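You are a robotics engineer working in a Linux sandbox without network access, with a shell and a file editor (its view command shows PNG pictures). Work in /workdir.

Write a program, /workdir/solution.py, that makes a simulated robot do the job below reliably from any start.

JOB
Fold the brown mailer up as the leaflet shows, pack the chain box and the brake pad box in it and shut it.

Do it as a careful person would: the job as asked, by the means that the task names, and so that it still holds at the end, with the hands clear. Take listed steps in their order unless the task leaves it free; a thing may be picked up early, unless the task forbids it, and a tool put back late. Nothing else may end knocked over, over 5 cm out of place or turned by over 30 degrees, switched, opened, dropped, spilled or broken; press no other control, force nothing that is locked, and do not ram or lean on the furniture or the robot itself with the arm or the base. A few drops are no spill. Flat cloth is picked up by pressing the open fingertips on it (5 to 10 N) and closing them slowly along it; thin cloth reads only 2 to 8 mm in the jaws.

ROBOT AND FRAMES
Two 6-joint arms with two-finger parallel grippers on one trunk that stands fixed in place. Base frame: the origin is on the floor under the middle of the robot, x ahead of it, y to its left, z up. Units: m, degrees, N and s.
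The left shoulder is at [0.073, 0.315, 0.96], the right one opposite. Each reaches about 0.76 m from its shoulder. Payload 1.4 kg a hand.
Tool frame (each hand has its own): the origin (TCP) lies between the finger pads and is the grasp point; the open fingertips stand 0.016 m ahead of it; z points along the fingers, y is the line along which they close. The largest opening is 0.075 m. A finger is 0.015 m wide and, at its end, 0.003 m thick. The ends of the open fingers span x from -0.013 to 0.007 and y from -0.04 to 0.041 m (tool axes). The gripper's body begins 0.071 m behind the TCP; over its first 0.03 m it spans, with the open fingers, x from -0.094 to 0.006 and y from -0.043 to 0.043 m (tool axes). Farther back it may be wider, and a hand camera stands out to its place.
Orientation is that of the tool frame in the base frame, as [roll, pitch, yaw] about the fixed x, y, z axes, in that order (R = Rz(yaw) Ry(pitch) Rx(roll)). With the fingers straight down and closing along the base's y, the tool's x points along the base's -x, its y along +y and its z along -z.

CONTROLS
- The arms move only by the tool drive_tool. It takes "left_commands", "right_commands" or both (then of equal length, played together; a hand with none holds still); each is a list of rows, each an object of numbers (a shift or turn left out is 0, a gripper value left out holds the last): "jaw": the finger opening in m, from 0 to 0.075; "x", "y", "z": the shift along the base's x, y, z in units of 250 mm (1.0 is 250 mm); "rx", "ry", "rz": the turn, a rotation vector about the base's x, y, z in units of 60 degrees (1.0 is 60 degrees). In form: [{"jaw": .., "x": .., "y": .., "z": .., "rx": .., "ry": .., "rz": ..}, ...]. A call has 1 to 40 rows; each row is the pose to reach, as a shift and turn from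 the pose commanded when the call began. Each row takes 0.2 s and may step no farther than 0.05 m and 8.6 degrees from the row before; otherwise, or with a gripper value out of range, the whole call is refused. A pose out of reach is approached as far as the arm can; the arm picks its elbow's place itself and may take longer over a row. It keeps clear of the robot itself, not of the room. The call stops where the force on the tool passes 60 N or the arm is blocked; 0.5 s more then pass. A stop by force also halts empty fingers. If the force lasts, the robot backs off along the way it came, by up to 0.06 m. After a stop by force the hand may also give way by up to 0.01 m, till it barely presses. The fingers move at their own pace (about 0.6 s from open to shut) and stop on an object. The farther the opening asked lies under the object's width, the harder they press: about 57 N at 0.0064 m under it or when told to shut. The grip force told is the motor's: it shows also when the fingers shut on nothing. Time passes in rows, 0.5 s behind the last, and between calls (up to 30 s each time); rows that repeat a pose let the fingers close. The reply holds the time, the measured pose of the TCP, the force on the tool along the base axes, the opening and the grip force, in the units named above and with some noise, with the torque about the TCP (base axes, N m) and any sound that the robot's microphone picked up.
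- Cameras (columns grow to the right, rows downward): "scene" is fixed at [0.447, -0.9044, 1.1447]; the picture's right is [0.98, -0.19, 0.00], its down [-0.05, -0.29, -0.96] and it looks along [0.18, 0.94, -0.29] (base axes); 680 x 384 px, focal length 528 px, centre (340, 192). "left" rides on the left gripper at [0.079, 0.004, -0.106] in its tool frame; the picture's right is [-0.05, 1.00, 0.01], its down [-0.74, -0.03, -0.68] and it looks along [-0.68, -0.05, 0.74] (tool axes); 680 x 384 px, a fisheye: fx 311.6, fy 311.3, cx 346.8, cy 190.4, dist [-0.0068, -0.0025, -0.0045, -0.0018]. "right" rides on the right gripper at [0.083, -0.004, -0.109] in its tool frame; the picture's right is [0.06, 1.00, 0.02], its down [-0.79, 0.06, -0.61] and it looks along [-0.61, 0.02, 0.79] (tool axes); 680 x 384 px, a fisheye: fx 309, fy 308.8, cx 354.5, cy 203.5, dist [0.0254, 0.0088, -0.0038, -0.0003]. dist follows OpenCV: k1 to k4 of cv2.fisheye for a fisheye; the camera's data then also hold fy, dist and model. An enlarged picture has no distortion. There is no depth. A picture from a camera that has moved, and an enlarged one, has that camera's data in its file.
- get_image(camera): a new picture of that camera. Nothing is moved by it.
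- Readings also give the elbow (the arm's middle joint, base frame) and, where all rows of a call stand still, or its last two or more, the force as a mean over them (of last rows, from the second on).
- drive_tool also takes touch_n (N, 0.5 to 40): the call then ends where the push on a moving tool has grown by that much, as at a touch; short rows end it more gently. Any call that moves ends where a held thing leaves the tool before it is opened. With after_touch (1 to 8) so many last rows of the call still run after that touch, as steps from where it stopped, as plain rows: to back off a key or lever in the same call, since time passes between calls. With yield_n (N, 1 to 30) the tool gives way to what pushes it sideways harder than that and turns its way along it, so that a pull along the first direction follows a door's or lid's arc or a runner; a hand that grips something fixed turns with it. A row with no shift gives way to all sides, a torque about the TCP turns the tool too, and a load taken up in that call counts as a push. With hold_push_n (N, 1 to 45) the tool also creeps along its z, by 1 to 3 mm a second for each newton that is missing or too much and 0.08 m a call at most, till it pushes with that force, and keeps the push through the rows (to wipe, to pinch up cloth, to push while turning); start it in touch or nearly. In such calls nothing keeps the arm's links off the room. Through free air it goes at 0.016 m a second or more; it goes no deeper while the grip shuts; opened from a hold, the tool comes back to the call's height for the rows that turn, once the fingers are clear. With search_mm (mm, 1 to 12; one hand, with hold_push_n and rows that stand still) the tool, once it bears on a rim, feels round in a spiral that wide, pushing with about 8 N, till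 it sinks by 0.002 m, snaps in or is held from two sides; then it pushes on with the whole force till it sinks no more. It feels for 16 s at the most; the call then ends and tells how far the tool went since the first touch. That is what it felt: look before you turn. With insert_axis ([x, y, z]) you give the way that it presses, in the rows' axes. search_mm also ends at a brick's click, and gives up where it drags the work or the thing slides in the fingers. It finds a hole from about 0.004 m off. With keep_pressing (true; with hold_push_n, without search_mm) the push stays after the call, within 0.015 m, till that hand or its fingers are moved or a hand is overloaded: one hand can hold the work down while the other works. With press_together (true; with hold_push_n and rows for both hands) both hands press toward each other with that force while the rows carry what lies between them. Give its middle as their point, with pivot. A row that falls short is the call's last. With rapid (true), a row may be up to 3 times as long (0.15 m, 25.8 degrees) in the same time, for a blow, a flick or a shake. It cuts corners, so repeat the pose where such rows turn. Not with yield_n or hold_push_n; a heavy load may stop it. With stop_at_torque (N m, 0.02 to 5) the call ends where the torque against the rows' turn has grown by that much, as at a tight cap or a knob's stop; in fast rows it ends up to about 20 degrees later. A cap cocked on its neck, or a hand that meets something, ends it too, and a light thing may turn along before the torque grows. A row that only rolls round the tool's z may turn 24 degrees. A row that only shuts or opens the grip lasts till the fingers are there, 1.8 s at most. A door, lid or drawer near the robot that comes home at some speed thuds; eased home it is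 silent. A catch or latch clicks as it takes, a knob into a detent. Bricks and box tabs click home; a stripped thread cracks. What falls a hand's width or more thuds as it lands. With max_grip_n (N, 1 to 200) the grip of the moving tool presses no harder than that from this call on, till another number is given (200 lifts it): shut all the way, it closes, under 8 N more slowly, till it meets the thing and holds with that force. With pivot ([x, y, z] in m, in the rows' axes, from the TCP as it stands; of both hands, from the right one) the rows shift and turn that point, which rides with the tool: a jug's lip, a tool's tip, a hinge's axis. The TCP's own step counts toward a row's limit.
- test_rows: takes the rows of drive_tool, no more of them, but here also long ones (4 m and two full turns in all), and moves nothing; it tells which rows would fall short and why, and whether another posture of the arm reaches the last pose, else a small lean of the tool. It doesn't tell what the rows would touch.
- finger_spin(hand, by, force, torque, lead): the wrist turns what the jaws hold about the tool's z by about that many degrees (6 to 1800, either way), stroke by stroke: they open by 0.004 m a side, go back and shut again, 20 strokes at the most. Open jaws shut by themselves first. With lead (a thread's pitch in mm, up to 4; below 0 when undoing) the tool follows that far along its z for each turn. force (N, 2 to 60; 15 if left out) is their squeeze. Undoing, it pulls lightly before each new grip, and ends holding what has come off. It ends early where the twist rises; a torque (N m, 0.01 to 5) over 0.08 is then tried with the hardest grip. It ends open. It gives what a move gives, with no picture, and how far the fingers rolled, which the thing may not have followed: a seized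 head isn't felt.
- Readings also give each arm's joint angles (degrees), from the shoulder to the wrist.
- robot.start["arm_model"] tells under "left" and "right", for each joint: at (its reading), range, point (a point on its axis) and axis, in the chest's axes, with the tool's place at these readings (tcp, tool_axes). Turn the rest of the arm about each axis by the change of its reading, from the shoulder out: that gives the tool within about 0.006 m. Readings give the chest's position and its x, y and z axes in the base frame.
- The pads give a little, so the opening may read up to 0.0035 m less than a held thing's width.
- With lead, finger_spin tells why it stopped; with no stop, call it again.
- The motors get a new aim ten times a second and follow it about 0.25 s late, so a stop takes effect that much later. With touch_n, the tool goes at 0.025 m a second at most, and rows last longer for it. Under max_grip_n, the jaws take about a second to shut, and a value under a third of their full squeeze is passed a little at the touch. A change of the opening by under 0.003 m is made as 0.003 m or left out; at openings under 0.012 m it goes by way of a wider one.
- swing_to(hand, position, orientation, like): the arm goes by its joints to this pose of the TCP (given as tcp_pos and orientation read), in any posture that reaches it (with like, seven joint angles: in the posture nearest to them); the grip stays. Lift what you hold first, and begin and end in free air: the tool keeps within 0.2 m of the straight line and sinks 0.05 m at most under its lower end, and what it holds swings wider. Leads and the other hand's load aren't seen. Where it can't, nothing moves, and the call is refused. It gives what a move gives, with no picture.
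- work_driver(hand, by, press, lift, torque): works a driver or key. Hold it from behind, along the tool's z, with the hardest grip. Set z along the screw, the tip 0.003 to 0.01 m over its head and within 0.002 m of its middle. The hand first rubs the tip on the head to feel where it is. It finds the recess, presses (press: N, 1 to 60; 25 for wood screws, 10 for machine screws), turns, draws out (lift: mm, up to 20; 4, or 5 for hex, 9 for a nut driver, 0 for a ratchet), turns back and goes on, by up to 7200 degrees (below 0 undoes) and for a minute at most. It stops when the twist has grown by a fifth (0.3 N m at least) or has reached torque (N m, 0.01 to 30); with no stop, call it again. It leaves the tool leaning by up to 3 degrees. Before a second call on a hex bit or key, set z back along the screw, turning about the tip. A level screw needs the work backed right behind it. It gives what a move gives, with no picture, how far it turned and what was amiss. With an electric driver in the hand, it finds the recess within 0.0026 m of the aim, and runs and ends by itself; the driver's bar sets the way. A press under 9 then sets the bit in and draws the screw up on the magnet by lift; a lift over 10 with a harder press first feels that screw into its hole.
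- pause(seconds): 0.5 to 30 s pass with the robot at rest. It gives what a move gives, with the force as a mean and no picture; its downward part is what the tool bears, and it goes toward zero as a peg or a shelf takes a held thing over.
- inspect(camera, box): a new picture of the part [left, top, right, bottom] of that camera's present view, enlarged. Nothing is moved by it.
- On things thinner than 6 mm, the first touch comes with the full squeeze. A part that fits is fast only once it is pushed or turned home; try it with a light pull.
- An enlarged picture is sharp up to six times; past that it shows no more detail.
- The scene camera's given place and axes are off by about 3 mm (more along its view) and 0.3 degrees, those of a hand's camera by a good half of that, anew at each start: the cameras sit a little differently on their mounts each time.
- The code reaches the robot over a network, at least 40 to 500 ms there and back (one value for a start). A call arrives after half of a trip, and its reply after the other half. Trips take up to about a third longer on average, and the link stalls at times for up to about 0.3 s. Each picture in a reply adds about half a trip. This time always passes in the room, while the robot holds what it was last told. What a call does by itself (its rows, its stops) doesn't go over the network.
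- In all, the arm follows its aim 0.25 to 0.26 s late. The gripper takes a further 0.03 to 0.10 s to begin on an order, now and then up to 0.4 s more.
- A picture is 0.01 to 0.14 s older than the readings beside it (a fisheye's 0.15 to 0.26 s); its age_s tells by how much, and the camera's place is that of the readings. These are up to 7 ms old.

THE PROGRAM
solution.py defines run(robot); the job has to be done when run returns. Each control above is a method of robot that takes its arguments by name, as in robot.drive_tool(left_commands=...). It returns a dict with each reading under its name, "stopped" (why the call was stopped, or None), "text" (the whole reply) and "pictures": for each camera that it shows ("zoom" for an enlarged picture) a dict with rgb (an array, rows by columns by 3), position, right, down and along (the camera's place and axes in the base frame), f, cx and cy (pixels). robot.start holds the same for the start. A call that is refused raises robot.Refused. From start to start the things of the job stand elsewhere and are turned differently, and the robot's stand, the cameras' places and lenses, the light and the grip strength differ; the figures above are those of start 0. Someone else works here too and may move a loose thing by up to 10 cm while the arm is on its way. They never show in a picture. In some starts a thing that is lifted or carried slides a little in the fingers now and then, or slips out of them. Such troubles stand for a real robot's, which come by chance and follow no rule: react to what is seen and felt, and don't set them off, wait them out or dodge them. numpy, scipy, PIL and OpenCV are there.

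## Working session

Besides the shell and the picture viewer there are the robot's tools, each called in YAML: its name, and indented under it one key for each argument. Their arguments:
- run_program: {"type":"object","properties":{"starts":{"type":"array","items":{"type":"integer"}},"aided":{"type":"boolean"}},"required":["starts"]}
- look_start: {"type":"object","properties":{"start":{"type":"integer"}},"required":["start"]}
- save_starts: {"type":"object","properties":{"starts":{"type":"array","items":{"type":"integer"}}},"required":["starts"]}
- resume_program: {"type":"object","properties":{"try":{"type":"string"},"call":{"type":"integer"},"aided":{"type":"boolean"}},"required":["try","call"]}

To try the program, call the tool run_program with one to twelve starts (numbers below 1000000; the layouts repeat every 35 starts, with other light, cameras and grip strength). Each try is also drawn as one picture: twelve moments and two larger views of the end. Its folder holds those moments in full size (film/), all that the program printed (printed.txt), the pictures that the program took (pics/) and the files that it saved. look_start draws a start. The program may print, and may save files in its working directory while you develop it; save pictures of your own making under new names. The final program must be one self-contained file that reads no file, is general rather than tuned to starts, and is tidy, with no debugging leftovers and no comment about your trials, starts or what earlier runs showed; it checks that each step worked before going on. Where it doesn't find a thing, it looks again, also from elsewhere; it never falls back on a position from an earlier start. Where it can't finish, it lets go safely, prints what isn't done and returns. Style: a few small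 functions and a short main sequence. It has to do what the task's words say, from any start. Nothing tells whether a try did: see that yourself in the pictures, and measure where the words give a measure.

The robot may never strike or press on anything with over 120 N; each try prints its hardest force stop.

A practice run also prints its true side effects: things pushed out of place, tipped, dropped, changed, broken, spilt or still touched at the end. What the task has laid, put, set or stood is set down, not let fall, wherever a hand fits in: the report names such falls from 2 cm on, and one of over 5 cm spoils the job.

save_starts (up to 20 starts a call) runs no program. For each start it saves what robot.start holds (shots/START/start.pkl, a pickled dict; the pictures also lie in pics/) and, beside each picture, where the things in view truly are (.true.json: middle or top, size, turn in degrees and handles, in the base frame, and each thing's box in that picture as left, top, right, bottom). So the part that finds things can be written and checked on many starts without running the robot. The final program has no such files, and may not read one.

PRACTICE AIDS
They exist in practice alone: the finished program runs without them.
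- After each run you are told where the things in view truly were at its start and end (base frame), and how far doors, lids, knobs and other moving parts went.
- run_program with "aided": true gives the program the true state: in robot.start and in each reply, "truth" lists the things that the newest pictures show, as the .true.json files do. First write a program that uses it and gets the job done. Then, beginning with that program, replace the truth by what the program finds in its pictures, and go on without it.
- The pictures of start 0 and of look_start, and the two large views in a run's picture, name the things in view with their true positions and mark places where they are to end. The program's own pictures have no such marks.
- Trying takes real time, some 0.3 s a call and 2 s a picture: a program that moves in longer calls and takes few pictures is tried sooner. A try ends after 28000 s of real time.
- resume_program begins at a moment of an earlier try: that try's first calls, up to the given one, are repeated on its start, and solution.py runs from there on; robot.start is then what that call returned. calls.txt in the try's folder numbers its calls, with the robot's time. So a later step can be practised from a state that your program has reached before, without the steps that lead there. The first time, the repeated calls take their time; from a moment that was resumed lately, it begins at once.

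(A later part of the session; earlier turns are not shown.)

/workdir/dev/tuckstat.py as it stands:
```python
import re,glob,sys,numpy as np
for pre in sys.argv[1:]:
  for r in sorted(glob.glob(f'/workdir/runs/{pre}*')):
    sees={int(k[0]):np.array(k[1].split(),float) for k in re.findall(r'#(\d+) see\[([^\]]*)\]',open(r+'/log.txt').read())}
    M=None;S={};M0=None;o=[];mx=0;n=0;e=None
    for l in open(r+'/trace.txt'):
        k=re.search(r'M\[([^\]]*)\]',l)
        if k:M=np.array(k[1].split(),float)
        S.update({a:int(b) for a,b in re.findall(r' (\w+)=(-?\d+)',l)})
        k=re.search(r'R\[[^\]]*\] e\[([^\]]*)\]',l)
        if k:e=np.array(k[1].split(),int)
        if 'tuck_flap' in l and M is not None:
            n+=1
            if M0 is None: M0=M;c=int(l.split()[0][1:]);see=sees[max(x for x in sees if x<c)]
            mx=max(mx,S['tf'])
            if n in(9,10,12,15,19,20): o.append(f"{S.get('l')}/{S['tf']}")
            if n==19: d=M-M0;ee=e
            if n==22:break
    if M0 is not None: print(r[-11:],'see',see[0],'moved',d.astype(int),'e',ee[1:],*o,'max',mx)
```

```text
truly, at the end (base frame, m): brown mailer middle [0.426, -0.006, 0.748], turned -88.0 degrees; chain box middle [0.442, -0.004, 0.759], turned -89.0 degrees; brake pad box middle [0.436, 0.0, 0.777], turned 92.0 degrees; brown mailer left wall top middle [0.424, 0.084, 0.811], turned to 92.8 degrees (shut 90.0, open 0.0); brown mailer left outer wall middle [0.424, 0.087, 0.78], turned to 89.6 degrees (shut 90.0, open 0.0); brown mailer left inner wall middle [0.424, 0.08, 0.78], turned to 86.5 degrees (shut 90.0, open 0.0); brown mailer left lid wing middle [0.425, 0.074, 0.786], turned to 94.7 degrees (shut 90.0, open 0.0); brown mailer right wall top middle [0.429, -0.096, 0.811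], turned to 93.6 degrees (shut 90.0, open 0.0); brown mailer right outer wall middle [0.429, -0.1, 0.78], turned to 89.6 degrees (shut 90.0, open 0.0); brown mailer right lid wing middle [0.43, -0.086, 0.786], turned to 94.3 degrees (shut 90.0, open 0.0); brown mailer right inner wall middle [0.429, -0.093, 0.78], turned to 85.8 degrees (shut 90.0, open 0.0); brown mailer lid middle [0.427, -0.006, 0.809], turned to 91.3 degrees (shut 90.0, open 0.0); brown mailer tuck flap middle [0.375, -0.008, 0.779], turned to 88.3 degrees (shut 90.0, open 0.0); brown mailer front wall middle [0.372, -0.008, 0.779], turned to 89.2 degrees (shut 90.0, open 0.0); brown mailer back wall middle [0.48, -0.005, 0.78], turned to 91.1 degrees (shut 90.0, open 0.0); red towel middle [0.576, 0.521, 0.763], its own corners [[0.617, 0.465, 0.748], [0.667, 0.544, 0.748], [0.485, 0.543, 0.748], [0.514, 0.384, 0.748]], 35% lying open
truly, parts that move: brown mailer left front ear turns from 90 (shut) to 0 (open) degrees: -0 at the start, -20.8 to 142.3 on the way, 89.5 at the end; brown mailer left wall top turns from 90 (shut) to 0 (open) degrees: 0 at the start, -0.6 to 99.7 on the way, 92.8 at the end; brown mailer left inner wall turns from 90 (shut) to 0 (open) degrees: 0 at the start, -0.4 to 97.5 on the way, 86.5 at the end; brown mailer left outer wall turns from 90 (shut) to 0 (open) degrees: -0 at the start, -1.5 to 90.4 on the way, 89.6 at the end; brown mailer front wall turns from 90 (shut) to 0 (open) degrees: 0 at the start, 0 to 143.9 on the way, 89.2 at the end; brown mailer left back ear turns from 90 (shut) to 0 (open) degrees: 0 at the start, -9.4 to 142 on the way, 89.5 at the end; brown mailer right front ear turns from 90 (shut) to 0 (open) degrees: -0 at the start, -20.8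 to 143.8 on the way, 89.5 at the end; brown mailer right outer wall turns from 90 (shut) to 0 (open) degrees: -0 at the start, -0 to 90.5 on the way, 89.6 at the end
reached S20 @655

start 91: the program ran to its end; ended at 1335 s after 648 calls; force stops 0; side effects: none; picture: runs/105_start91/film.png
truly, at the start (base frame, m): brown mailer middle [0.421, -0.071, 0.744], turned -110.0 degrees; chain box middle [0.406, 0.273, 0.752], turned -65.0 degrees; brown mailer inside top [0.424, -0.073, 0.746], turned -110.0 degrees; brake pad box middle [0.406, -0.394, 0.75], turned -113.0 degrees; brown mailer left front ear middle [0.381, 0.065, 0.744], turned to -0.0 degrees (shut 90.0, open 0.0); brown mailer front wall middle [0.341, -0.042, 0.744], turned to 0.0 degrees (shut 90.0, open 0.0); brown mailer left outer wall middle [0.463, 0.046, 0.744], turned to -0.0 degrees (shut 90.0, open 0.0); brown mailer left wall top middle [0.475, 0.079, 0.744], turned to 0.0 degrees (shut 90.0, open 0.0); brown mailer left inner wall middle [0.487, 0.111, 0.744], turned to 0.0 degrees (shut 90.0, open 0.0); brown mailer right front ear middle [0.303, -0.149, 0.744], turned to -0.0 degrees (shut 90.0, open 0.0); brown mailer right inner wall middle [0.354, -0.254, 0.744], turned to 0.0 degrees (shut 90.0, open 0.0); brown mailer right wall top middle [0.366, -0.221, 0.744], turned to 0.0 degrees (shut 90.0, open 0.0); brown mailer left back ear middle [0.539, 0.007, 0.744], turned to 0.0 degrees (shut 90.0, open 0.0); brown mailer right outer wall middle [0.378, -0.189, 0.744], turned to -0.0 degrees (shut 90.0, open 0.0); brown mailer back wall middle [0.501, -0.101, 0.744], turned to -0.0 degrees (shut 90.0, open 0.0); brown mailer right back ear middle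 [0.461, -0.207, 0.744], turned to 0.0 degrees (shut 90.0, open 0.0)
truly, at the end (base frame, m): brown mailer middle [0.427, -0.014, 0.744], turned -86.0 degrees; brown mailer inside top [0.431, -0.014, 0.746], turned -86.0 degrees; brake pad box middle [0.436, -0.01, 0.772], turned -87.0 degrees; brown mailer left wall top middle [0.421, 0.076, 0.807], turned to 88.2 degrees (shut 90.0, open 0.0); brown mailer left outer wall middle [0.421, 0.079, 0.776], turned to 89.6 degrees (shut 90.0, open 0.0); brown mailer left inner wall middle [0.421, 0.072, 0.776], turned to 91.8 degrees (shut 90.0, open 0.0); brown mailer left lid wing middle [0.423, 0.066, 0.782], turned to 94.9 degrees (shut 90.0, open 0.0); brown mailer right wall top middle [0.433, -0.104, 0.807], turned to 92.5 degrees (shut 90.0, open 0.0); brown mailer right outer wall middle [0.434, -0.108, 0.776], turned to 89.6 degrees (shut 90.0, open 0.0); brown mailer right lid wing middle [0.434, -0.094, 0.782], turned to 94.5 degrees (shut 90.0, open 0.0); brown mailer right inner wall middle [0.433, -0.1, 0.776], turned to 86.8 degrees (shut 90.0, open 0.0); brown mailer lid middle [0.428, -0.014, 0.805], turned to 91.3 degrees (shut 90.0, open 0.0); brown mailer tuck flap middle [0.376, -0.018, 0.775], turned to 88.3 degrees (shut 90.0, open 0.0); brown mailer front wall middle [0.373, -0.018, 0.775], turned to 89.2 degrees (shut 90.0, open 0.0); brown mailer back wall middle [0.48, -0.011, 0.776], turned to 91.1 degrees (shut 90.0, open 0.0); red towel middle [0.62, 0.507, 0.758], its own corners [[0.657, 0.449, 0.743], [0.712, 0.524, 0.743], [0.53, 0.536, 0.743], [0.549, 0.375, 0.743]], 35% lying open
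truly, parts that move: brown mailer left front ear turns from 90 (shut) to 0 (open) degrees: -0 at the start, -11.7 to 143.5 on the way, 89.5 at the end; brown mailer front wall turns from 90 (shut) to 0 (open) degrees: 0 at the start, 0 to 140.5 on the way, 89.2 at the end; brown mailer left outer wall turns from 90 (shut) to 0 (open) degrees: -0 at the start, -1.4 to 90.4 on the way, 89.6 at the end; brown mailer left wall top turns from 90 (shut) to 0 (open) degrees: 0 at the start, -0.3 to 99.9 on the way, 88.2 at the end; brown mailer left inner wall turns from 90 (shut) to 0 (open) degrees: 0 at the start, -0.2 to 107.3 on the way, 91.8 at the end; brown mailer right front ear turns from 90 (shut) to 0 (open) degrees: -0 at the start, -11.7 to 143.3 on the way, 89.5 at the end; brown mailer right inner wall turns from 90 (shut) to 0 (open) degrees: 0 at the start, 0 to 111.5 on the way, 86.8 at the end; brown mailer right wall top turns from 90 (shut) to 0 (open) degrees: 0 at the start, -0.3 to 94.9 on the way, 92.5 at the end
reached S20 @648

start 92: the program ran to its end; ended at 1495 s after 674 calls; force stops 0; side effects: none; picture: runs/105_start92/film.png
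truly, at the start (base frame, m): brown mailer middle [0.387, 0.028, 0.739], turned -116.0 degrees; chain box middle [0.483, 0.368, 0.747], turned 144.0 degrees; brown mailer inside top [0.391, 0.026, 0.74], turned -116.0 degrees; brake pad box middle [0.435, -0.337, 0.745], turned -131.0 degrees; brown mailer left front ear middle [0.361, 0.167, 0.739], turned to -0.0 degrees (shut 90.0, open 0.0); brown mailer left outer wall middle [0.442, 0.14, 0.739], turned to -0.0 degrees (shut 90.0, open 0.0); brown mailer left wall top middle [0.457, 0.172, 0.739], turned to 0.0 degrees (shut 90.0, open 0.0); brown mailer left inner wall middle [0.472, 0.203, 0.739], turned to 0.0 degrees (shut 90.0, open 0.0); brown mailer front wall middle [0.311, 0.065, 0.739], turned to 0.0 degrees (shut 90.0, open 0.0); brown mailer right front ear middle [0.262, -0.038, 0.739], turned to -0.0 degrees (shut 90.0, open 0.0); brown mailer right wall top middle [0.318, -0.116, 0.739], turned to 0.0 degrees (shut 90.0, open 0.0); brown mailer right outer wall middle [0.333, -0.085, 0.739], turned to -0.0 degrees (shut 90.0, open 0.0); brown mailer right inner wall middle [0.303, -0.147, 0.739], turned to 0.0 degrees (shut 90.0, open 0.0); brown mailer left back ear middle [0.513, 0.094, 0.739], turned to 0.0 degrees (shut 90.0, open 0.0); brown mailer right back ear middle [0.414, -0.111, 0.739], turned to 0.0 degrees (shut 90.0, open 0.0); brown mailer back wall middle [0.464, -0.009, 0.739], turned to -0.0 degrees (shut 90.0, open 0.0)
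truly, at the end (base frame, m): brown mailer middle [0.41, -0.005, 0.739], turned -86.0 degrees; chain box middle [0.424, -0.004, 0.75], turned 94.0 degrees; brown mailer inside top [0.414, -0.005, 0.74], turned -86.0 degrees; brake pad box middle [0.418, 0.0, 0.767], turned -85.0 degrees; brown mailer left wall top middle [0.404, 0.085, 0.802], turned to 91.5 degrees (shut 90.0, open 0.0); brown mailer left outer wall middle [0.403, 0.088, 0.77], turned to 89.6 degrees (shut 90.0, open 0.0); brown mailer left inner wall middle [0.404, 0.081, 0.771], turned to 87.9 degrees (shut 90.0, open 0.0); brown mailer left lid wing middle [0.406, 0.075, 0.776], turned to 94.9 degrees (shut 90.0, open 0.0); brown mailer right wall top middle [0.416, -0.095, 0.802], turned to 83.4 degrees (shut 90.0, open 0.0); brown mailer right outer wall middle [0.416, -0.098, 0.77], turned to 89.6 degrees (shut 90.0, open 0.0); brown mailer right lid wing middle [0.416, -0.085, 0.776], turned to 94.2 degrees (shut 90.0, open 0.0); brown mailer right inner wall middle [0.416, -0.091, 0.772], turned to 95.9 degrees (shut 90.0, open 0.0); brown mailer lid middle [0.41, -0.005, 0.799], turned to 91.3 degrees (shut 90.0, open 0.0); brown mailer tuck flap middle [0.358, -0.008, 0.769], turned to 88.3 degrees (shut 90.0, open 0.0); brown mailer front wall middle [0.355, -0.008, 0.77], turned to 89.2 degrees (shut 90.0, open 0.0); brown mailer back wall middle [0.463, -0.001, 0.77], turned to 91.1 degrees (shut 90.0, open 0.0)
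truly, parts that move: brown mailer left front ear turns from 90 (shut) to 0 (open) degrees: -0 at the start, -21.1 to 142.1 on the way, 89.5 at the end; brown mailer left outer wall turns from 90 (shut) to 0 (open) degrees: -0 at the start, -1.7 to 90.4 on the way, 89.6 at the end; brown mailer left wall top turns from 90 (shut) to 0 (open) degrees: 0 at the start, -0.3 to 99.8 on the way, 91.5 at the end; brown mailer left inner wall turns from 90 (shut) to 0 (open) degrees: 0 at the start, -1.5 to 105.6 on the way, 87.9 at the end; brown mailer front wall turns from 90 (shut) to 0 (open) degrees: 0 at the start, 0 to 144 on the way, 89.2 at the end; brown mailer right front ear turns from 90 (shut) to 0 (open) degrees: -0 at the start, -21.1 to 143.9 on the way, 89.5 at the end; brown mailer right wall top turns from 90 (shut) to 0 (open) degrees: 0 at the start, -0.7 to 86.8 on the way, 83.4 at the end; brown mailer right outer wall turns from 90 (shut) to 0 (open) degrees: -0 at the start, -0 to 91 on the way, 89.6 at the end
reached S20 @674

start 93: the program ran to its end; ended at 1323 s after 657 calls; force stops 0; side effects: none; picture: runs/105_start93/film.png
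truly, at the start (base frame, m): brown mailer middle [0.401, -0.046, 0.746], turned -98.0 degrees; chain box middle [0.389, 0.282, 0.754], turned 46.0 degrees; brown mailer inside top [0.405, -0.047, 0.747], turned -98.0 degrees; brake pad box middle [0.507, -0.345, 0.753], turned -102.0 degrees; brown mailer left front ear middle [0.333, 0.078, 0.746], turned to -0.0 degrees (shut 90.0, open 0.0); brown mailer left wall top middle [0.423, 0.112, 0.746], turned to 0.0 degrees (shut 90.0, open 0.0); brown mailer left inner wall middle [0.428, 0.146, 0.746], turned to 0.0 degrees (shut 90.0, open 0.0); brown mailer left outer wall middle [0.418, 0.078, 0.746], turned to -0.0 degrees (shut 90.0, open 0.0); brown mailer front wall middle [0.317, -0.034, 0.746], turned to 0.0 degrees (shut 90.0, open 0.0); brown mailer left back ear middle [0.5, 0.055, 0.746], turned to 0.0 degrees (shut 90.0, open 0.0); brown mailer back wall middle [0.486, -0.058, 0.746], turned to -0.0 degrees (shut 90.0, open 0.0); brown mailer right front ear middle [0.302, -0.147, 0.746], turned to -0.0 degrees (shut 90.0, open 0.0); brown mailer left lid wing middle [0.584, 0.035, 0.746], turned to 0.0 degrees (shut 90.0, open 0.0); brown mailer right outer wall middle [0.384, -0.17, 0.746], turned to -0.0 degrees (shut 90.0, open 0.0); brown mailer right inner wall middle [0.374, -0.238, 0.746], turned to 0.0 degrees (shut 90.0, open 0.0); brown mailer lid middle [0.569, -0.07, 0.746], turned to -0.0 degrees (shut 90.0, open 0.0)
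truly, at the end (base frame, m): brown mailer middle [0.418, -0.002, 0.746], turned -86.0 degrees; chain box middle [0.435, 0.001, 0.757], turned -86.0 degrees; brown mailer inside top [0.422, -0.002, 0.747], turned -86.0 degrees; brake pad box middle [0.426, 0.004, 0.775], turned -85.0 degrees; brown mailer left wall top middle [0.411, 0.088, 0.808], turned to 92.7 degrees (shut 90.0, open 0.0); brown mailer left outer wall middle [0.411, 0.091, 0.777], turned to 89.6 degrees (shut 90.0, open 0.0); brown mailer left lid wing middle [0.413, 0.08, 0.783], turned to 90.9 degrees (shut 90.0, open 0.0); brown mailer left inner wall middle [0.411, 0.084, 0.777], turned to 86.6 degrees (shut 90.0, open 0.0); brown mailer right wall top middle [0.425, -0.092, 0.809], turned to 86.4 degrees (shut 90.0, open 0.0); brown mailer right outer wall middle [0.425, -0.095, 0.777], turned to 89.6 degrees (shut 90.0, open 0.0); brown mailer right lid wing middle [0.426, -0.082, 0.783], turned to 94.5 degrees (shut 90.0, open 0.0); brown mailer right inner wall middle [0.425, -0.088, 0.778], turned to 92.9 degrees (shut 90.0, open 0.0); brown mailer lid middle [0.419, -0.002, 0.806], turned to 91.4 degrees (shut 90.0, open 0.0); brown mailer tuck flap middle [0.367, -0.006, 0.776], turned to 88.2 degrees (shut 90.0, open 0.0); brown mailer front wall middle [0.364, -0.006, 0.777], turned to 89.3 degrees (shut 90.0, open 0.0); brown mailer back wall middle [0.471, 0.002, 0.777], turned to 91.0 degrees (shut 90.0, open 0.0)
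truly, parts that move: brown mailer left front ear turns from 90 (shut) to 0 (open) degrees: -0 at the start, -16.7 to 144.8 on the way, 89.5 at the end; brown mailer left wall top turns from 90 (shut) to 0 (open) degrees: 0 at the start, -0.3 to 99.8 on the way, 92.7 at the end; brown mailer left inner wall turns from 90 (shut) to 0 (open) degrees: 0 at the start, -0.3 to 96.5 on the way, 86.6 at the end; brown mailer left outer wall turns from 90 (shut) to 0 (open) degrees: -0 at the start, -1.9 to 90.4 on the way, 89.6 at the end; brown mailer front wall turns from 90 (shut) to 0 (open) degrees: 0 at the start, 0 to 142.3 on the way, 89.3 at the end; brown mailer left back ear turns from 90 (shut) to 0 (open) degrees: 0 at the start, -8.9 to 139.6 on the way, 89.5 at the end; brown mailer back wall turns from 90 (shut) to 0 (open) degrees: -0 at the start, -0 to 140.4 on the way, 91 at the end; brown mailer right front ear turns from 90 (shut) to 0 (open) degrees: -0 at the start, -16.7 to 142.8 on the way, 89.5 at the end
reached S20 @657

start 94: the program ran to its end; ended at 1189 s after 570 calls; force stops 0; side effects: none; picture: runs/105_start94/film.png
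truly, at the start (base frame, m): brown mailer middle [0.466, 0.01, 0.749], turned -93.0 degrees; chain box middle [0.536, 0.38, 0.757], turned -96.0 degrees; brown mailer inside top [0.47, 0.009, 0.75], turned -93.0 degrees; brake pad box middle [0.469, -0.284, 0.756], turned 110.0 degrees; brown mailer left front ear middle [0.387, 0.127, 0.749], turned to -0.0 degrees (shut 90.0, open 0.0); brown mailer front wall middle [0.381, 0.013, 0.749], turned to 0.0 degrees (shut 90.0, open 0.0); brown mailer left wall top middle [0.473, 0.169, 0.749], turned to 0.0 degrees (shut 90.0, open 0.0); brown mailer left outer wall middle [0.471, 0.134, 0.749], turned to -0.0 degrees (shut 90.0, open 0.0); brown mailer left inner wall middle [0.474, 0.204, 0.749], turned to 0.0 degrees (shut 90.0, open 0.0); brown mailer left back ear middle [0.555, 0.12, 0.749], turned to 0.0 degrees (shut 90.0, open 0.0); brown mailer right front ear middle [0.377, -0.1, 0.749], turned to -0.0 degrees (shut 90.0, open 0.0); brown mailer back wall middle [0.551, 0.006, 0.749], turned to -0.0 degrees (shut 90.0, open 0.0); brown mailer right outer wall middle [0.46, -0.115, 0.749], turned to -0.0 degrees (shut 90.0, open 0.0); brown mailer right inner wall middle [0.457, -0.184, 0.749], turned to 0.0 degrees (shut 90.0, open 0.0); brown mailer left lid wing middle [0.64, 0.107, 0.749], turned to 0.0 degrees (shut 90.0, open 0.0); brown mailer right wall top middle [0.459, -0.15, 0.749], turned to 0.0 degrees (shut 90.0, open 0.0)
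truly, at the end (base frame, m): brown mailer middle [0.428, 0.003, 0.749], turned -88.0 degrees; chain box middle [0.536, 0.38, 0.757], turned -96.0 degrees; brake pad box middle [0.39, -0.331, 0.756], turned -89.0 degrees; brown mailer left lid wing middle [0.478, 0.11, 0.864], turned to 1.2 degrees (shut 90.0, open 0.0); brown mailer left wall top middle [0.424, 0.093, 0.811], turned to 94.9 degrees (shut 90.0, open 0.0); brown mailer right lid wing middle [0.487, -0.1, 0.864], turned to 0.5 degrees (shut 90.0, open 0.0); brown mailer right wall top middle [0.432, -0.087, 0.812], turned to 92.9 degrees (shut 90.0, open 0.0); brown mailer left outer wall middle [0.424, 0.096, 0.78], turned to 89.6 degrees (shut 90.0, open 0.0); brown mailer right outer wall middle [0.432, -0.09, 0.78], turned to 89.6 degrees (shut 90.0, open 0.0); brown mailer left inner wall middle [0.424, 0.09, 0.78], turned to 85.5 degrees (shut 90.0, open 0.0); brown mailer left back ear middle [0.455, 0.094, 0.779], turned to 89.5 degrees (shut 90.0, open 0.0)
truly, parts that move: brown mailer left front ear turns from 90 (shut) to 0 (open) degrees: -0 at the start, -17.3 to 143.1 on the way, 89.5 at the end; brown mailer front wall turns from 90 (shut) to 0 (open) degrees: 0 at the start, 0 to 142.6 on the way, 89.4 at the end; brown mailer left wall top turns from 90 (shut) to 0 (open) degrees: 0 at the start, -0.5 to 99.8 on the way, 94.9 at the end; brown mailer left outer wall turns from 90 (shut) to 0 (open) degrees: -0 at the start, -1.5 to 90.4 on the way, 89.6 at the end; brown mailer left inner wall turns from 90 (shut) to 0 (open) degrees: 0 at the start, -0.4 to 109.2 on the way, 85.5 at the end; brown mailer left back ear turns from 90 (shut) to 0 (open) degrees: 0 at the start,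 -8.5 to 141.2 on the way, 89.5 at the end; brown mailer right front ear turns from 90 (shut) to 0 (open) degrees: -0 at the start, -17.3 to 141.4 on the way, 89.5 at the end; brown mailer back wall turns from 90 (shut) to 0 (open) degrees: -0 at the start, -0 to 140.3 on the way, 89.4 at the end
FAILED S14 packing the chain box @570 packing the chain box failed: a place is out of reach for the left hand

start 95: the program ran to its end; ended at 1487 s after 667 calls; force stops 0; side effects: none; picture: runs/105_start95/film.png
truly, at the start (base frame, m): brown mailer middle [0.368, 0.095, 0.731], turned -106.0 degrees; chain box middle [0.418, 0.427, 0.739], turned -155.0 degrees; brown mailer inside top [0.372, 0.094, 0.733], turned -106.0 degrees; brake pad box middle [0.377, -0.261, 0.739], turned 148.0 degrees; brown mailer right wall top middle [0.324, -0.059, 0.731], turned to 0.0 degrees (shut 90.0, open 0.0); brown mailer right inner wall middle [0.314, -0.092, 0.731], turned to 0.0 degrees (shut 90.0, open 0.0); brown mailer right outer wall middle [0.333, -0.025, 0.731], turned to -0.0 degrees (shut 90.0, open 0.0); brown mailer right back ear middle [0.417, -0.038, 0.731], turned to 0.0 degrees (shut 90.0, open 0.0); brown mailer right front ear middle [0.256, 0.009, 0.731], turned to -0.0 degrees (shut 90.0, open 0.0); brown mailer left front ear middle [0.319, 0.227, 0.731], turned to -0.0 degrees (shut 90.0, open 0.0); brown mailer left outer wall middle [0.403, 0.215, 0.731], turned to -0.0 degrees (shut 90.0, open 0.0); brown mailer right lid wing middle [0.502, -0.053, 0.731], turned to 0.0 degrees (shut 90.0, open 0.0); brown mailer left wall top middle [0.412, 0.248, 0.731], turned to 0.0 degrees (shut 90.0, open 0.0); brown mailer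 back wall middle [0.45, 0.071, 0.731], turned to -0.0 degrees (shut 90.0, open 0.0); brown mailer front wall middle [0.286, 0.119, 0.731], turned to 0.0 degrees (shut 90.0, open 0.0); brown mailer left inner wall middle [0.422, 0.281, 0.731], turned to 0.0 degrees (shut 90.0, open 0.0)
truly, at the end (base frame, m): brown mailer middle [0.42, 0.005, 0.731], turned -86.0 degrees; chain box middle [0.434, 0.004, 0.742], turned 93.0 degrees; brake pad box middle [0.428, 0.012, 0.761], turned -85.0 degrees; brown mailer left wall top middle [0.413, 0.095, 0.794], turned to 92.8 degrees (shut 90.0, open 0.0); brown mailer left outer wall middle [0.413, 0.099, 0.763], turned to 89.6 degrees (shut 90.0, open 0.0); brown mailer right wall top middle [0.426, -0.085, 0.795], turned to 87.2 degrees (shut 90.0, open 0.0); brown mailer left inner wall middle [0.413, 0.092, 0.763], turned to 86.5 degrees (shut 90.0, open 0.0); brown mailer left lid wing middle [0.415, 0.084, 0.769], turned to 97.7 degrees (shut 90.0, open 0.0); brown mailer right outer wall middle [0.426, -0.088, 0.763], turned to 89.6 degrees (shut 90.0, open 0.0); brown mailer right lid wing middle [0.427, -0.074, 0.769], turned to 95.1 degrees (shut 90.0, open 0.0); brown mailer right inner wall middle [0.426, -0.081, 0.764], turned to 92.2 degrees (shut 90.0, open 0.0); brown mailer lid middle [0.42, 0.005, 0.792], turned to 91.3 degrees (shut 90.0, open 0.0); brown mailer tuck flap middle [0.368, 0.002, 0.762], turned to 88.3 degrees (shut 90.0, open 0.0); brown mailer front wall middle [0.365, 0.002, 0.763], turned to 89.3 degrees (shut 90.0, open 0.0); brown mailer back wall middle [0.473, 0.009, 0.763], turned to 91.1 degrees (shut 90.0, open 0.0)
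truly, parts that move: brown mailer right wall top turns from 90 (shut) to 0 (open) degrees: 0 at the start, -0.3 to 89.6 on the way, 87.2 at the end; brown mailer right inner wall turns from 90 (shut) to 0 (open) degrees: 0 at the start, 0 to 110.8 on the way, 92.2 at the end; brown mailer right outer wall turns from 90 (shut) to 0 (open) degrees: -0 at the start, -0 to 90.6 on the way, 89.6 at the end; brown mailer right back ear turns from 90 (shut) to 0 (open) degrees: 0 at the start, -8.2 to 140.4 on the way, 89.5 at the end; brown mailer right front ear turns from 90 (shut) to 0 (open) degrees: -0 at the start, -4.2 to 144.8 on the way, 89.5 at the end; brown mailer left front ear turns from 90 (shut) to 0 (open) degrees: -0 at the start, -4.2 to 142.3 on the way, 89.5 at the end; brown mailer left outer wall turns from 90 (shut) to 0 (open) degrees: -0 at the start, -2.1 to 90.4 on the way, 89.6 at the end; brown mailer right lid wing turns from 90 (shut) to 0 (open) degrees: 0 at the start, -17.6 to 159.5 on the way, 95.1 at the end
reached S20 @667

start 96: the program ran to its end; ended at 1640 s after 769 calls; force stops 0; side effects: none; picture: runs/105_start96/film.png
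truly, at the start (base frame, m): brown mailer middle [0.429, 0.043, 0.742], turned -78.0 degrees; chain box middle [0.458, 0.33, 0.75], turned -180.0 degrees; brown mailer inside top [0.433, 0.043, 0.744], turned -78.0 degrees; brake pad box middle [0.49, -0.24, 0.749], turned -134.0 degrees; brown mailer right front ear middle [0.37, -0.086, 0.742], turned to -0.0 degrees (shut 90.0, open 0.0); brown mailer front wall middle [0.345, 0.025, 0.742], turned to 0.0 degrees (shut 90.0, open 0.0); brown mailer left front ear middle [0.323, 0.137, 0.742], turned to -0.0 degrees (shut 90.0, open 0.0); brown mailer right outer wall middle [0.454, -0.08, 0.742], turned to -0.0 degrees (shut 90.0, open 0.0); brown mailer right wall top middle [0.461, -0.114, 0.742], turned to 0.0 degrees (shut 90.0, open 0.0); brown mailer left outer wall middle [0.403, 0.165, 0.742], turned to -0.0 degrees (shut 90.0, open 0.0); brown mailer left wall top middle [0.396, 0.199, 0.742], turned to 0.0 degrees (shut 90.0, open 0.0); brown mailer right inner wall middle [0.469, -0.147, 0.742], turned to 0.0 degrees (shut 90.0, open 0.0); brown mailer left inner wall middle [0.389, 0.233, 0.742], turned to 0.0 degrees (shut 90.0, open 0.0); brown mailer right back ear middle [0.534, -0.051, 0.742], turned to 0.0 degrees (shut 90.0, open 0.0); brown mailer left back ear middle [0.488, 0.171, 0.742], turned to 0.0 degrees (shut 90.0, open 0.0); brown mailer back wall middle [0.512, 0.06, 0.742], turned to -0.0 degrees (shut 90.0, open 0.0)
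truly, at the end (base frame, m): brown mailer middle [0.413, -0.005, 0.742], turned -87.0 degrees; chain box middle [0.426, -0.003, 0.753], turned 94.0 degrees; brown mailer inside top [0.417, -0.005, 0.744], turned -87.0 degrees; brake pad box middle [0.427, -0.011, 0.771], turned -79.0 degrees; brown mailer left wall top middle [0.408, 0.085, 0.805], turned to 88.8 degrees (shut 90.0, open 0.0); brown mailer left outer wall middle [0.408, 0.088, 0.774], turned to 89.6 degrees (shut 90.0, open 0.0); brown mailer left front ear middle [0.378, 0.083, 0.773], turned to 89.5 degrees (shut 90.0, open 0.0); brown mailer left inner wall middle [0.408, 0.081, 0.774], turned to 91.2 degrees (shut 90.0, open 0.0); brown mailer left lid wing middle [0.41, 0.074, 0.78], turned to 96.7 degrees (shut 90.0, open 0.0); brown mailer left back ear middle [0.438, 0.086, 0.772], turned to 89.5 degrees (shut 90.0, open 0.0); brown mailer right wall top middle [0.417, -0.095, 0.805], turned to 91.9 degrees (shut 90.0, open 0.0); brown mailer right outer wall middle [0.417, -0.099, 0.774], turned to 89.6 degrees (shut 90.0, open 0.0); brown mailer right back ear middle [0.447, -0.094, 0.772], turned to 89.5 degrees (shut 90.0, open 0.0); brown mailer right lid wing middle [0.418, -0.085, 0.78], turned to 94.3 degrees (shut 90.0, open 0.0); brown mailer right inner wall middle [0.417, -0.092, 0.774], turned to 87.4 degrees (shut 90.0, open 0.0); brown mailer right front ear middle [0.387, -0.097, 0.773], turned to 89.5 degrees (shut 90.0, open 0.0)
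truly, parts that move: brown mailer right front ear turns from 90 (shut) to 0 (open) degrees: -0 at the start, -19.7 to 144.1 on the way, 89.5 at the end; brown mailer front wall turns from 90 (shut) to 0 (open) degrees: 0 at the start, 0 to 143.5 on the way, 89.3 at the end; brown mailer left front ear turns from 90 (shut) to 0 (open) degrees: -0 at the start, -19.7 to 144.3 on the way, 89.5 at the end; brown mailer right outer wall turns from 90 (shut) to 0 (open) degrees: -0 at the start, -0 to 90.9 on the way, 89.6 at the end; brown mailer right wall top turns from 90 (shut) to 0 (open) degrees: 0 at the start, -0.3 to 94.5 on the way, 91.9 at the end; brown mailer left outer wall turns from 90 (shut) to 0 (open) degrees: -0 at the start, -1.3 to 90.4 on the way, 89.6 at the end; brown mailer left wall top turns from 90 (shut) to 0 (open) degrees: 0 at the start, -0.2 to 99.8 on the way, 88.8 at the end; brown mailer right inner wall turns from 90 (shut) to 0 (open) degrees: 0 at the start, 0 to 111.7 on the way, 87.4 at the end
reached S20 @769
```

```bash
cd /workdir; dev/ov 105 140; python dev/tuckstat.py 105
```

```text
== 105_start85
S12   trouble @422 the finger does not slide under the left inner wall
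S15   >>#559 heard: thud | stopped in row 6 (right hand): the held thing left the tool; the commanded pose is now the measured one
S15   trouble @559 a move fell short (stopped in row 6 (right hand): the held thing left the tool; the commanded pose is now the measured on
== 105_start86
== 105_start87
S11   >>#357 stopped in row 2 (right hand): the held thing left the tool; the commanded pose is now the measured one
S11   not done @392 [425.7   7.5 -86.2] M[0.5 0.2 0.2] lbe=84 lfe=85 lw=1 rfe=89 riw=103 row=90 rwt=76 rw=1 tf=-1
== 105_start88
== 105_start89
S12   >>#433 stopped in row 3 (left hand): the held thing left the tool; the commanded pose is now the measured one
S12   not done @469 [425.6  -2.9 -86.6] M[ 0.7  0.1 -0.6] lbe=90 liw=104 low=90 lwt=75 lw=1 rbe=90 rfe=90 riw=94 row=90 rwt=86 tf=-1
S19   >>#704 stopped in row 2 (right hand): the held thing left the tool; the commanded pose is now the measured one
S19   >>#706 stopped in row 2 (right hand): the held thing left the tool; the commanded pose is now the measured one
== 105_start90
== 105_start91
== 105_start92
S19   >>#645 stopped in row 2 (right hand): the held thing left the tool; the commanded pose is now the measured one
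== 105_start93
== 105_start94
S14   trouble @483 a place is out of reach for the left hand
S14   trouble @502 a place is out of reach for the left hand
S14   trouble @521 a place is out of reach for the left hand
S14   trouble @540 a place is out of reach for the left hand
S14   trouble @559 a place is out of reach for the left hand
== 105_start95
== 105_start96
S11   not done @403 [414.2  -5.  -88.3] M[-0.6 -0.1 -0. ] lbe=84 lfe=86 lw=1 rbe=90 riw=109 row=90 rwt=70 tf=1
S19   >>#741 stopped in row 2 (right hand): the held thing left the tool; the commanded pose is now the measured one
105_start85 see 0.9 moved [0 0 0] e [ 1 -2] 15/103 26/103 42/108 45/112 54/114 58/112 max 114
105_start86 see 1.1 moved [0 0 0] e [ 0 -2] 14/104 24/106 42/108 45/108 55/111 58/111 max 111
105_start87 see 0.3 moved [0 0 0] e [-1 -3] 15/104 26/106 39/112 43/112 54/109 59/109 max 112
105_start88 see 1.8 moved [0 0 0] e [ 1 -2] 18/104 29/107 44/109 48/114 57/114 60/112 max 114
105_start89 see -0.1 moved [ 2 -1 -1] e [ 2 -2] 13/101 24/103 44/103 49/113 57/115 57/112 max 115
105_start90 see 1.5 moved [0 0 0] e [ 0 -3] 12/108 23/110 40/110 44/110 54/113 57/113 max 113
105_start91 see 2.5 moved [-2 -2 -1] e [-2 -3] 12/106 23/110 35/120 40/120 52/118 55/118 max 120
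105_start92 see 1.0 moved [ 0 -2  0] e [ 0 -3] 12/108 23/108 41/111 44/111 54/111 57/111 max 111
105_start93 see 1.0 moved [0 0 0] e [ 1 -1] 16/106 27/107 40/113 44/113 52/115 52/119 max 119
105_start95 see 0.5 moved [0 0 0] e [ 2 -2] 14/104 25/106 42/109 47/111 55/114 57/114 max 114
105_start96 see 0.4 moved [0 0 0] e [-1 -3] 10/107 22/107 39/114 47/113 56/111 59/113 max 114
```

```bash
cd /workdir; ls; ls src dev; cat src/h_boxes.py
```

```text
ck
dev
old
pics
runs
shots
solution.py
src
start0
dev:
__pycache__
boxb.py
build.py
cal1.pkl
cal13.pkl
cal24.pkl
cal27.pkl
calfit.py
chk.py
dry.py
ed.py
exp_cal.py
fit.py
frontb.py
harness.py
kin0.py
lab.py
lg
lidb.py
lidc.py
off.py
ov
packb.py
pickb.py
replay.py
scan.py
scan2.py
seq_walls.py
sheet.py
st
stub.py
t.py
tk
tr
tuckstat.py
vis0.py

src:
a_geometry.py
b_mailer.py
c_arm.py
d_motion.py
e_vision.py
f_survey.py
g_around.py
h_boxes.py
i_walls.py
j_sides.py
k_lid.py
l_main.py
# ---------------------------------------------------------------- making room, packing

def mat_front(mailer, y):
    corners = mailer.mat[np.argsort(mailer.mat[:, 0])[:2]]
    return np.polyval(np.polyfit(corners[:, 1], corners[:, 0], 1), y)


def way_home(mailer):
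    """The shift and turn that bring the mailer toward the place where both hands can work on it."""
    x, y, yaw = mailer.place
    return np.r_[412 - x, -y, np.clip(wrap(-90 - yaw), -55, 55)]


def find_box(rig, mailer, name):
    """Look for a box on one side of the mailer, then on the other."""
    for side in rig.arms:
        withdraw(rig, mailer, side)
    for side in (LEFT, RIGHT) if name == CHAIN else (RIGHT, LEFT):
        for x, y in ((410, 310), (410, 430), (360, 210), (470, 210)):
            place = spot_box(look_at(rig, side, np.array([x, -side * y, 0]), 380, -5, -100 * side), name)
            if place is not None:
                return place
        rig.park(side)
    raise Trouble('the %s is not to be seen' % name)


def box_grasp(arm, place):
    """The camera's bearing and the lean of a hand that takes a box; near the robot there is no room to lean."""
    home = bearing(arm.points[0][:2] - place[:2]) + 15 * arm.side
    camera = home + wrap(place[2] - home, 180)
    return camera, np.interp(place[0] + 135 * heading(camera)[0], (150, 200), (3, 25))


def holds_box(arm, name):
    if abs(arm.opening - BOX_SIZE[name][1]) > 12:
        raise Trouble('the %s is not in the hand' % name)


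def take_box(rig, name, place):
    """Close in on a box, looking again on the way, and pick it up; returns the hand's side and lean."""
    side = LEFT if place[1] > 0 else RIGHT
    arm = rig.arms[side]
    rig.park(-side)
    for distance in (260, 185):
        place = spot_box(look_at(rig, side, np.r_[place[:2], 18], distance, 6, box_grasp(arm, place)[0]), name)
        if place is None:
            raise Trouble('the %s is no longer there' % name)
    camera, lean = box_grasp(arm, place)
    arm.pickup = hand_at((*place[:2], 4), camera, lean, camera)
    rig.trace({side: [shift(z=up) @ arm.pickup for up in (26, 4, 0)]}, 20)
    if arm.lag[2] < -6:
        raise Trouble('a finger came down on the %s' % name)
    rig.grip(side, 0, 7)
    rig.wait(1)
    rig.rise(side, height=22)
    holds_box(arm, name)
    return side, lean


def clear_box(rig, mailer, name):
    """Stand a box well to the side, unless it lies there."""
    place = find_box(rig, mailer, name)
    if abs(place[1]) < 275 + BOX_SIZE[name][0] / 2:
        side, lean = take_box(rig, name, place)
        y = -side * (300 + BOX_SIZE[name][0] / 2)
        spot = hand_at((np.clip(mat_front(mailer, y) + 80, 340, 480), y, 4), -90 * side, lean, -90 * side)
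        rig.reach({side: spot}, 0, 35)
        rig.grip(side, 75)
        rig.rise(side, height=120)
        place = find_box(rig, mailer, name)
    return abs(place[1]) >= 275 + BOX_SIZE[name][0] / 2


def slide_blank(rig, mailer, move):
    """Slide the flat blank with a fingertip in each of two opposite nooks of its outline.

    A half-leaning finger digs itself into the mat, so a hand stands either upright or very flat.
    """
    def nook(side, part, gap=4):
        return carry(lying(*mailer.place + part * move), side * np.r_[139.4 + gap, np.copysign(55.3 + gap, move[2]), 0])

    def at(side, part, gap=4):
        point, shoulder = nook(side, part, gap), rig.arms[side].points[0]
        toward, distance = bearing(shoulder - point), norm((shoulder - point)[:2])
        first, last = (norm((shoulder - nook(side, end))[:2]) for end in (0, 1))
        if first < 400 or first < last < 445:
            return hand_at(point, -105 * side, np.interp(distance, (425, 540), (-3, 25)), toward)
        return hand_at(point, toward + 80 * side, np.interp(distance, (320, 420), (5, 54)), toward)

    rig.reach({side: at(side, 0, 10) for side in rig.arms}, 0, 60)
    rig.press(dict.fromkeys(rig.arms, -2 * Z))
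    for part in np.linspace(0, 1, 3 + int(norm(move * (1, 1, 3)) / 10)):
        rig.trace({side: [at(side, part)] for side in rig.arms}, 6)
        if any(norm(arm.lag) > 22 or norm(arm.force) > 33 for arm in rig.arms.values()):
            break
    else:
        for _ in range(2):
            rig.press({side: arm.push + (0.3, 0.3, 0) * arm.lag for side, arm in rig.arms.items()})
    rig.press(dict.fromkeys(rig.arms, 0 * Z))
    rig.trace({side: [shift(z=8) @ at(side, part, 16)] for side in rig.arms}, 6)
    rig.rise(LEFT, RIGHT, height=120)
    mailer.place = mailer.place + part * move


def square_blank(rig, mailer):
    """Lay the blank square before the robot."""
    for slack in (1, 1, 1.2, 1.5, 2, 2):
        rig.park(LEFT)
        view = look_at(rig, RIGHT, carry(mailer.frame, (0, 50, 0)), 350, 5)
        fits = [fit_mailer(Mailer(place, mailer.mat), [view], {}) for place in (mailer.place, search_blank(view))]
        mailer.place = max(fits, key=lambda fit: fit[0])[2].place
        rig.park(RIGHT)
        if (abs(way_home(mailer)) / slack < (10, 15, 4)).all():
            return True
        slide_blank(rig, mailer, way_home(mailer))
    return False


def square_tray(rig, mailer, aside=0):
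    """Slide the tray by its front wall back to its place, or so far to the left of that."""
    side = LEFT if mailer.place[1] > 0 else RIGHT
    point = behind_wall(mailer, FRONT, mailer.angles[FRONT], 35, 45, -CARD / 2)
    withdraw(rig, mailer, -side)
    rig.park(-side)
    approach(rig, mailer, side, tongs(mailer, side, point, 25), 40)
    rig.grip(side, 0, 30)
    mailer.place = mailer.place + way_home(mailer) + aside * Y
    rig.trace({side: [tongs(mailer, side, point, 25)]}, 5)
    rig.grip(side, 40)
    observe(rig, mailer, side)


def is_packed(rig, mailer, side, name, floor):
    """Look whether a box lies flat in the tray, at the given height."""
    rig.park(-side)
    places = (spot_box(look_at(rig, side, carry(mailer.frame, (0, 0, floor)), 380, -6, -camera * side), name, floor)
              for camera in (135, 110, 160))
    packed = any(place is not None and norm((place - mailer.place)[:2]) < 50 for place in places)
    rig.park(side)
    return packed


def pack_box(rig, mailer, name, floor):
    """Set a box down in the tray and see that it lies there."""
    if name in mailer.taken and is_packed(rig, mailer, RIGHT, name, floor):
        return True
    place = find_box(rig, mailer, name)
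    if abs(place[1]) < 230:
        square_tray(rig, mailer, -np.copysign(60, place[1]))
    side, lean = take_box(rig, name, place)
    arm = rig.arms[side]
    mailer.taken.add(name)
    observe(rig, mailer, -side)
    rig.park(-side)
    rig.rise(side, height=110)
    holds_box(arm, name)
    approach(rig, mailer, side, tongs(mailer, side, (0, 10, floor + 12), lean - 3, 16), 0, 100)
    holds_box(arm, name)
    rig.grip(side, max(arm.opening, 50) + 12)
    rig.trace({side: [arm.goal @ shift(z=-50)]})
    observe(rig, mailer, side)
    return is_packed(rig, mailer, side, name, floor)
```

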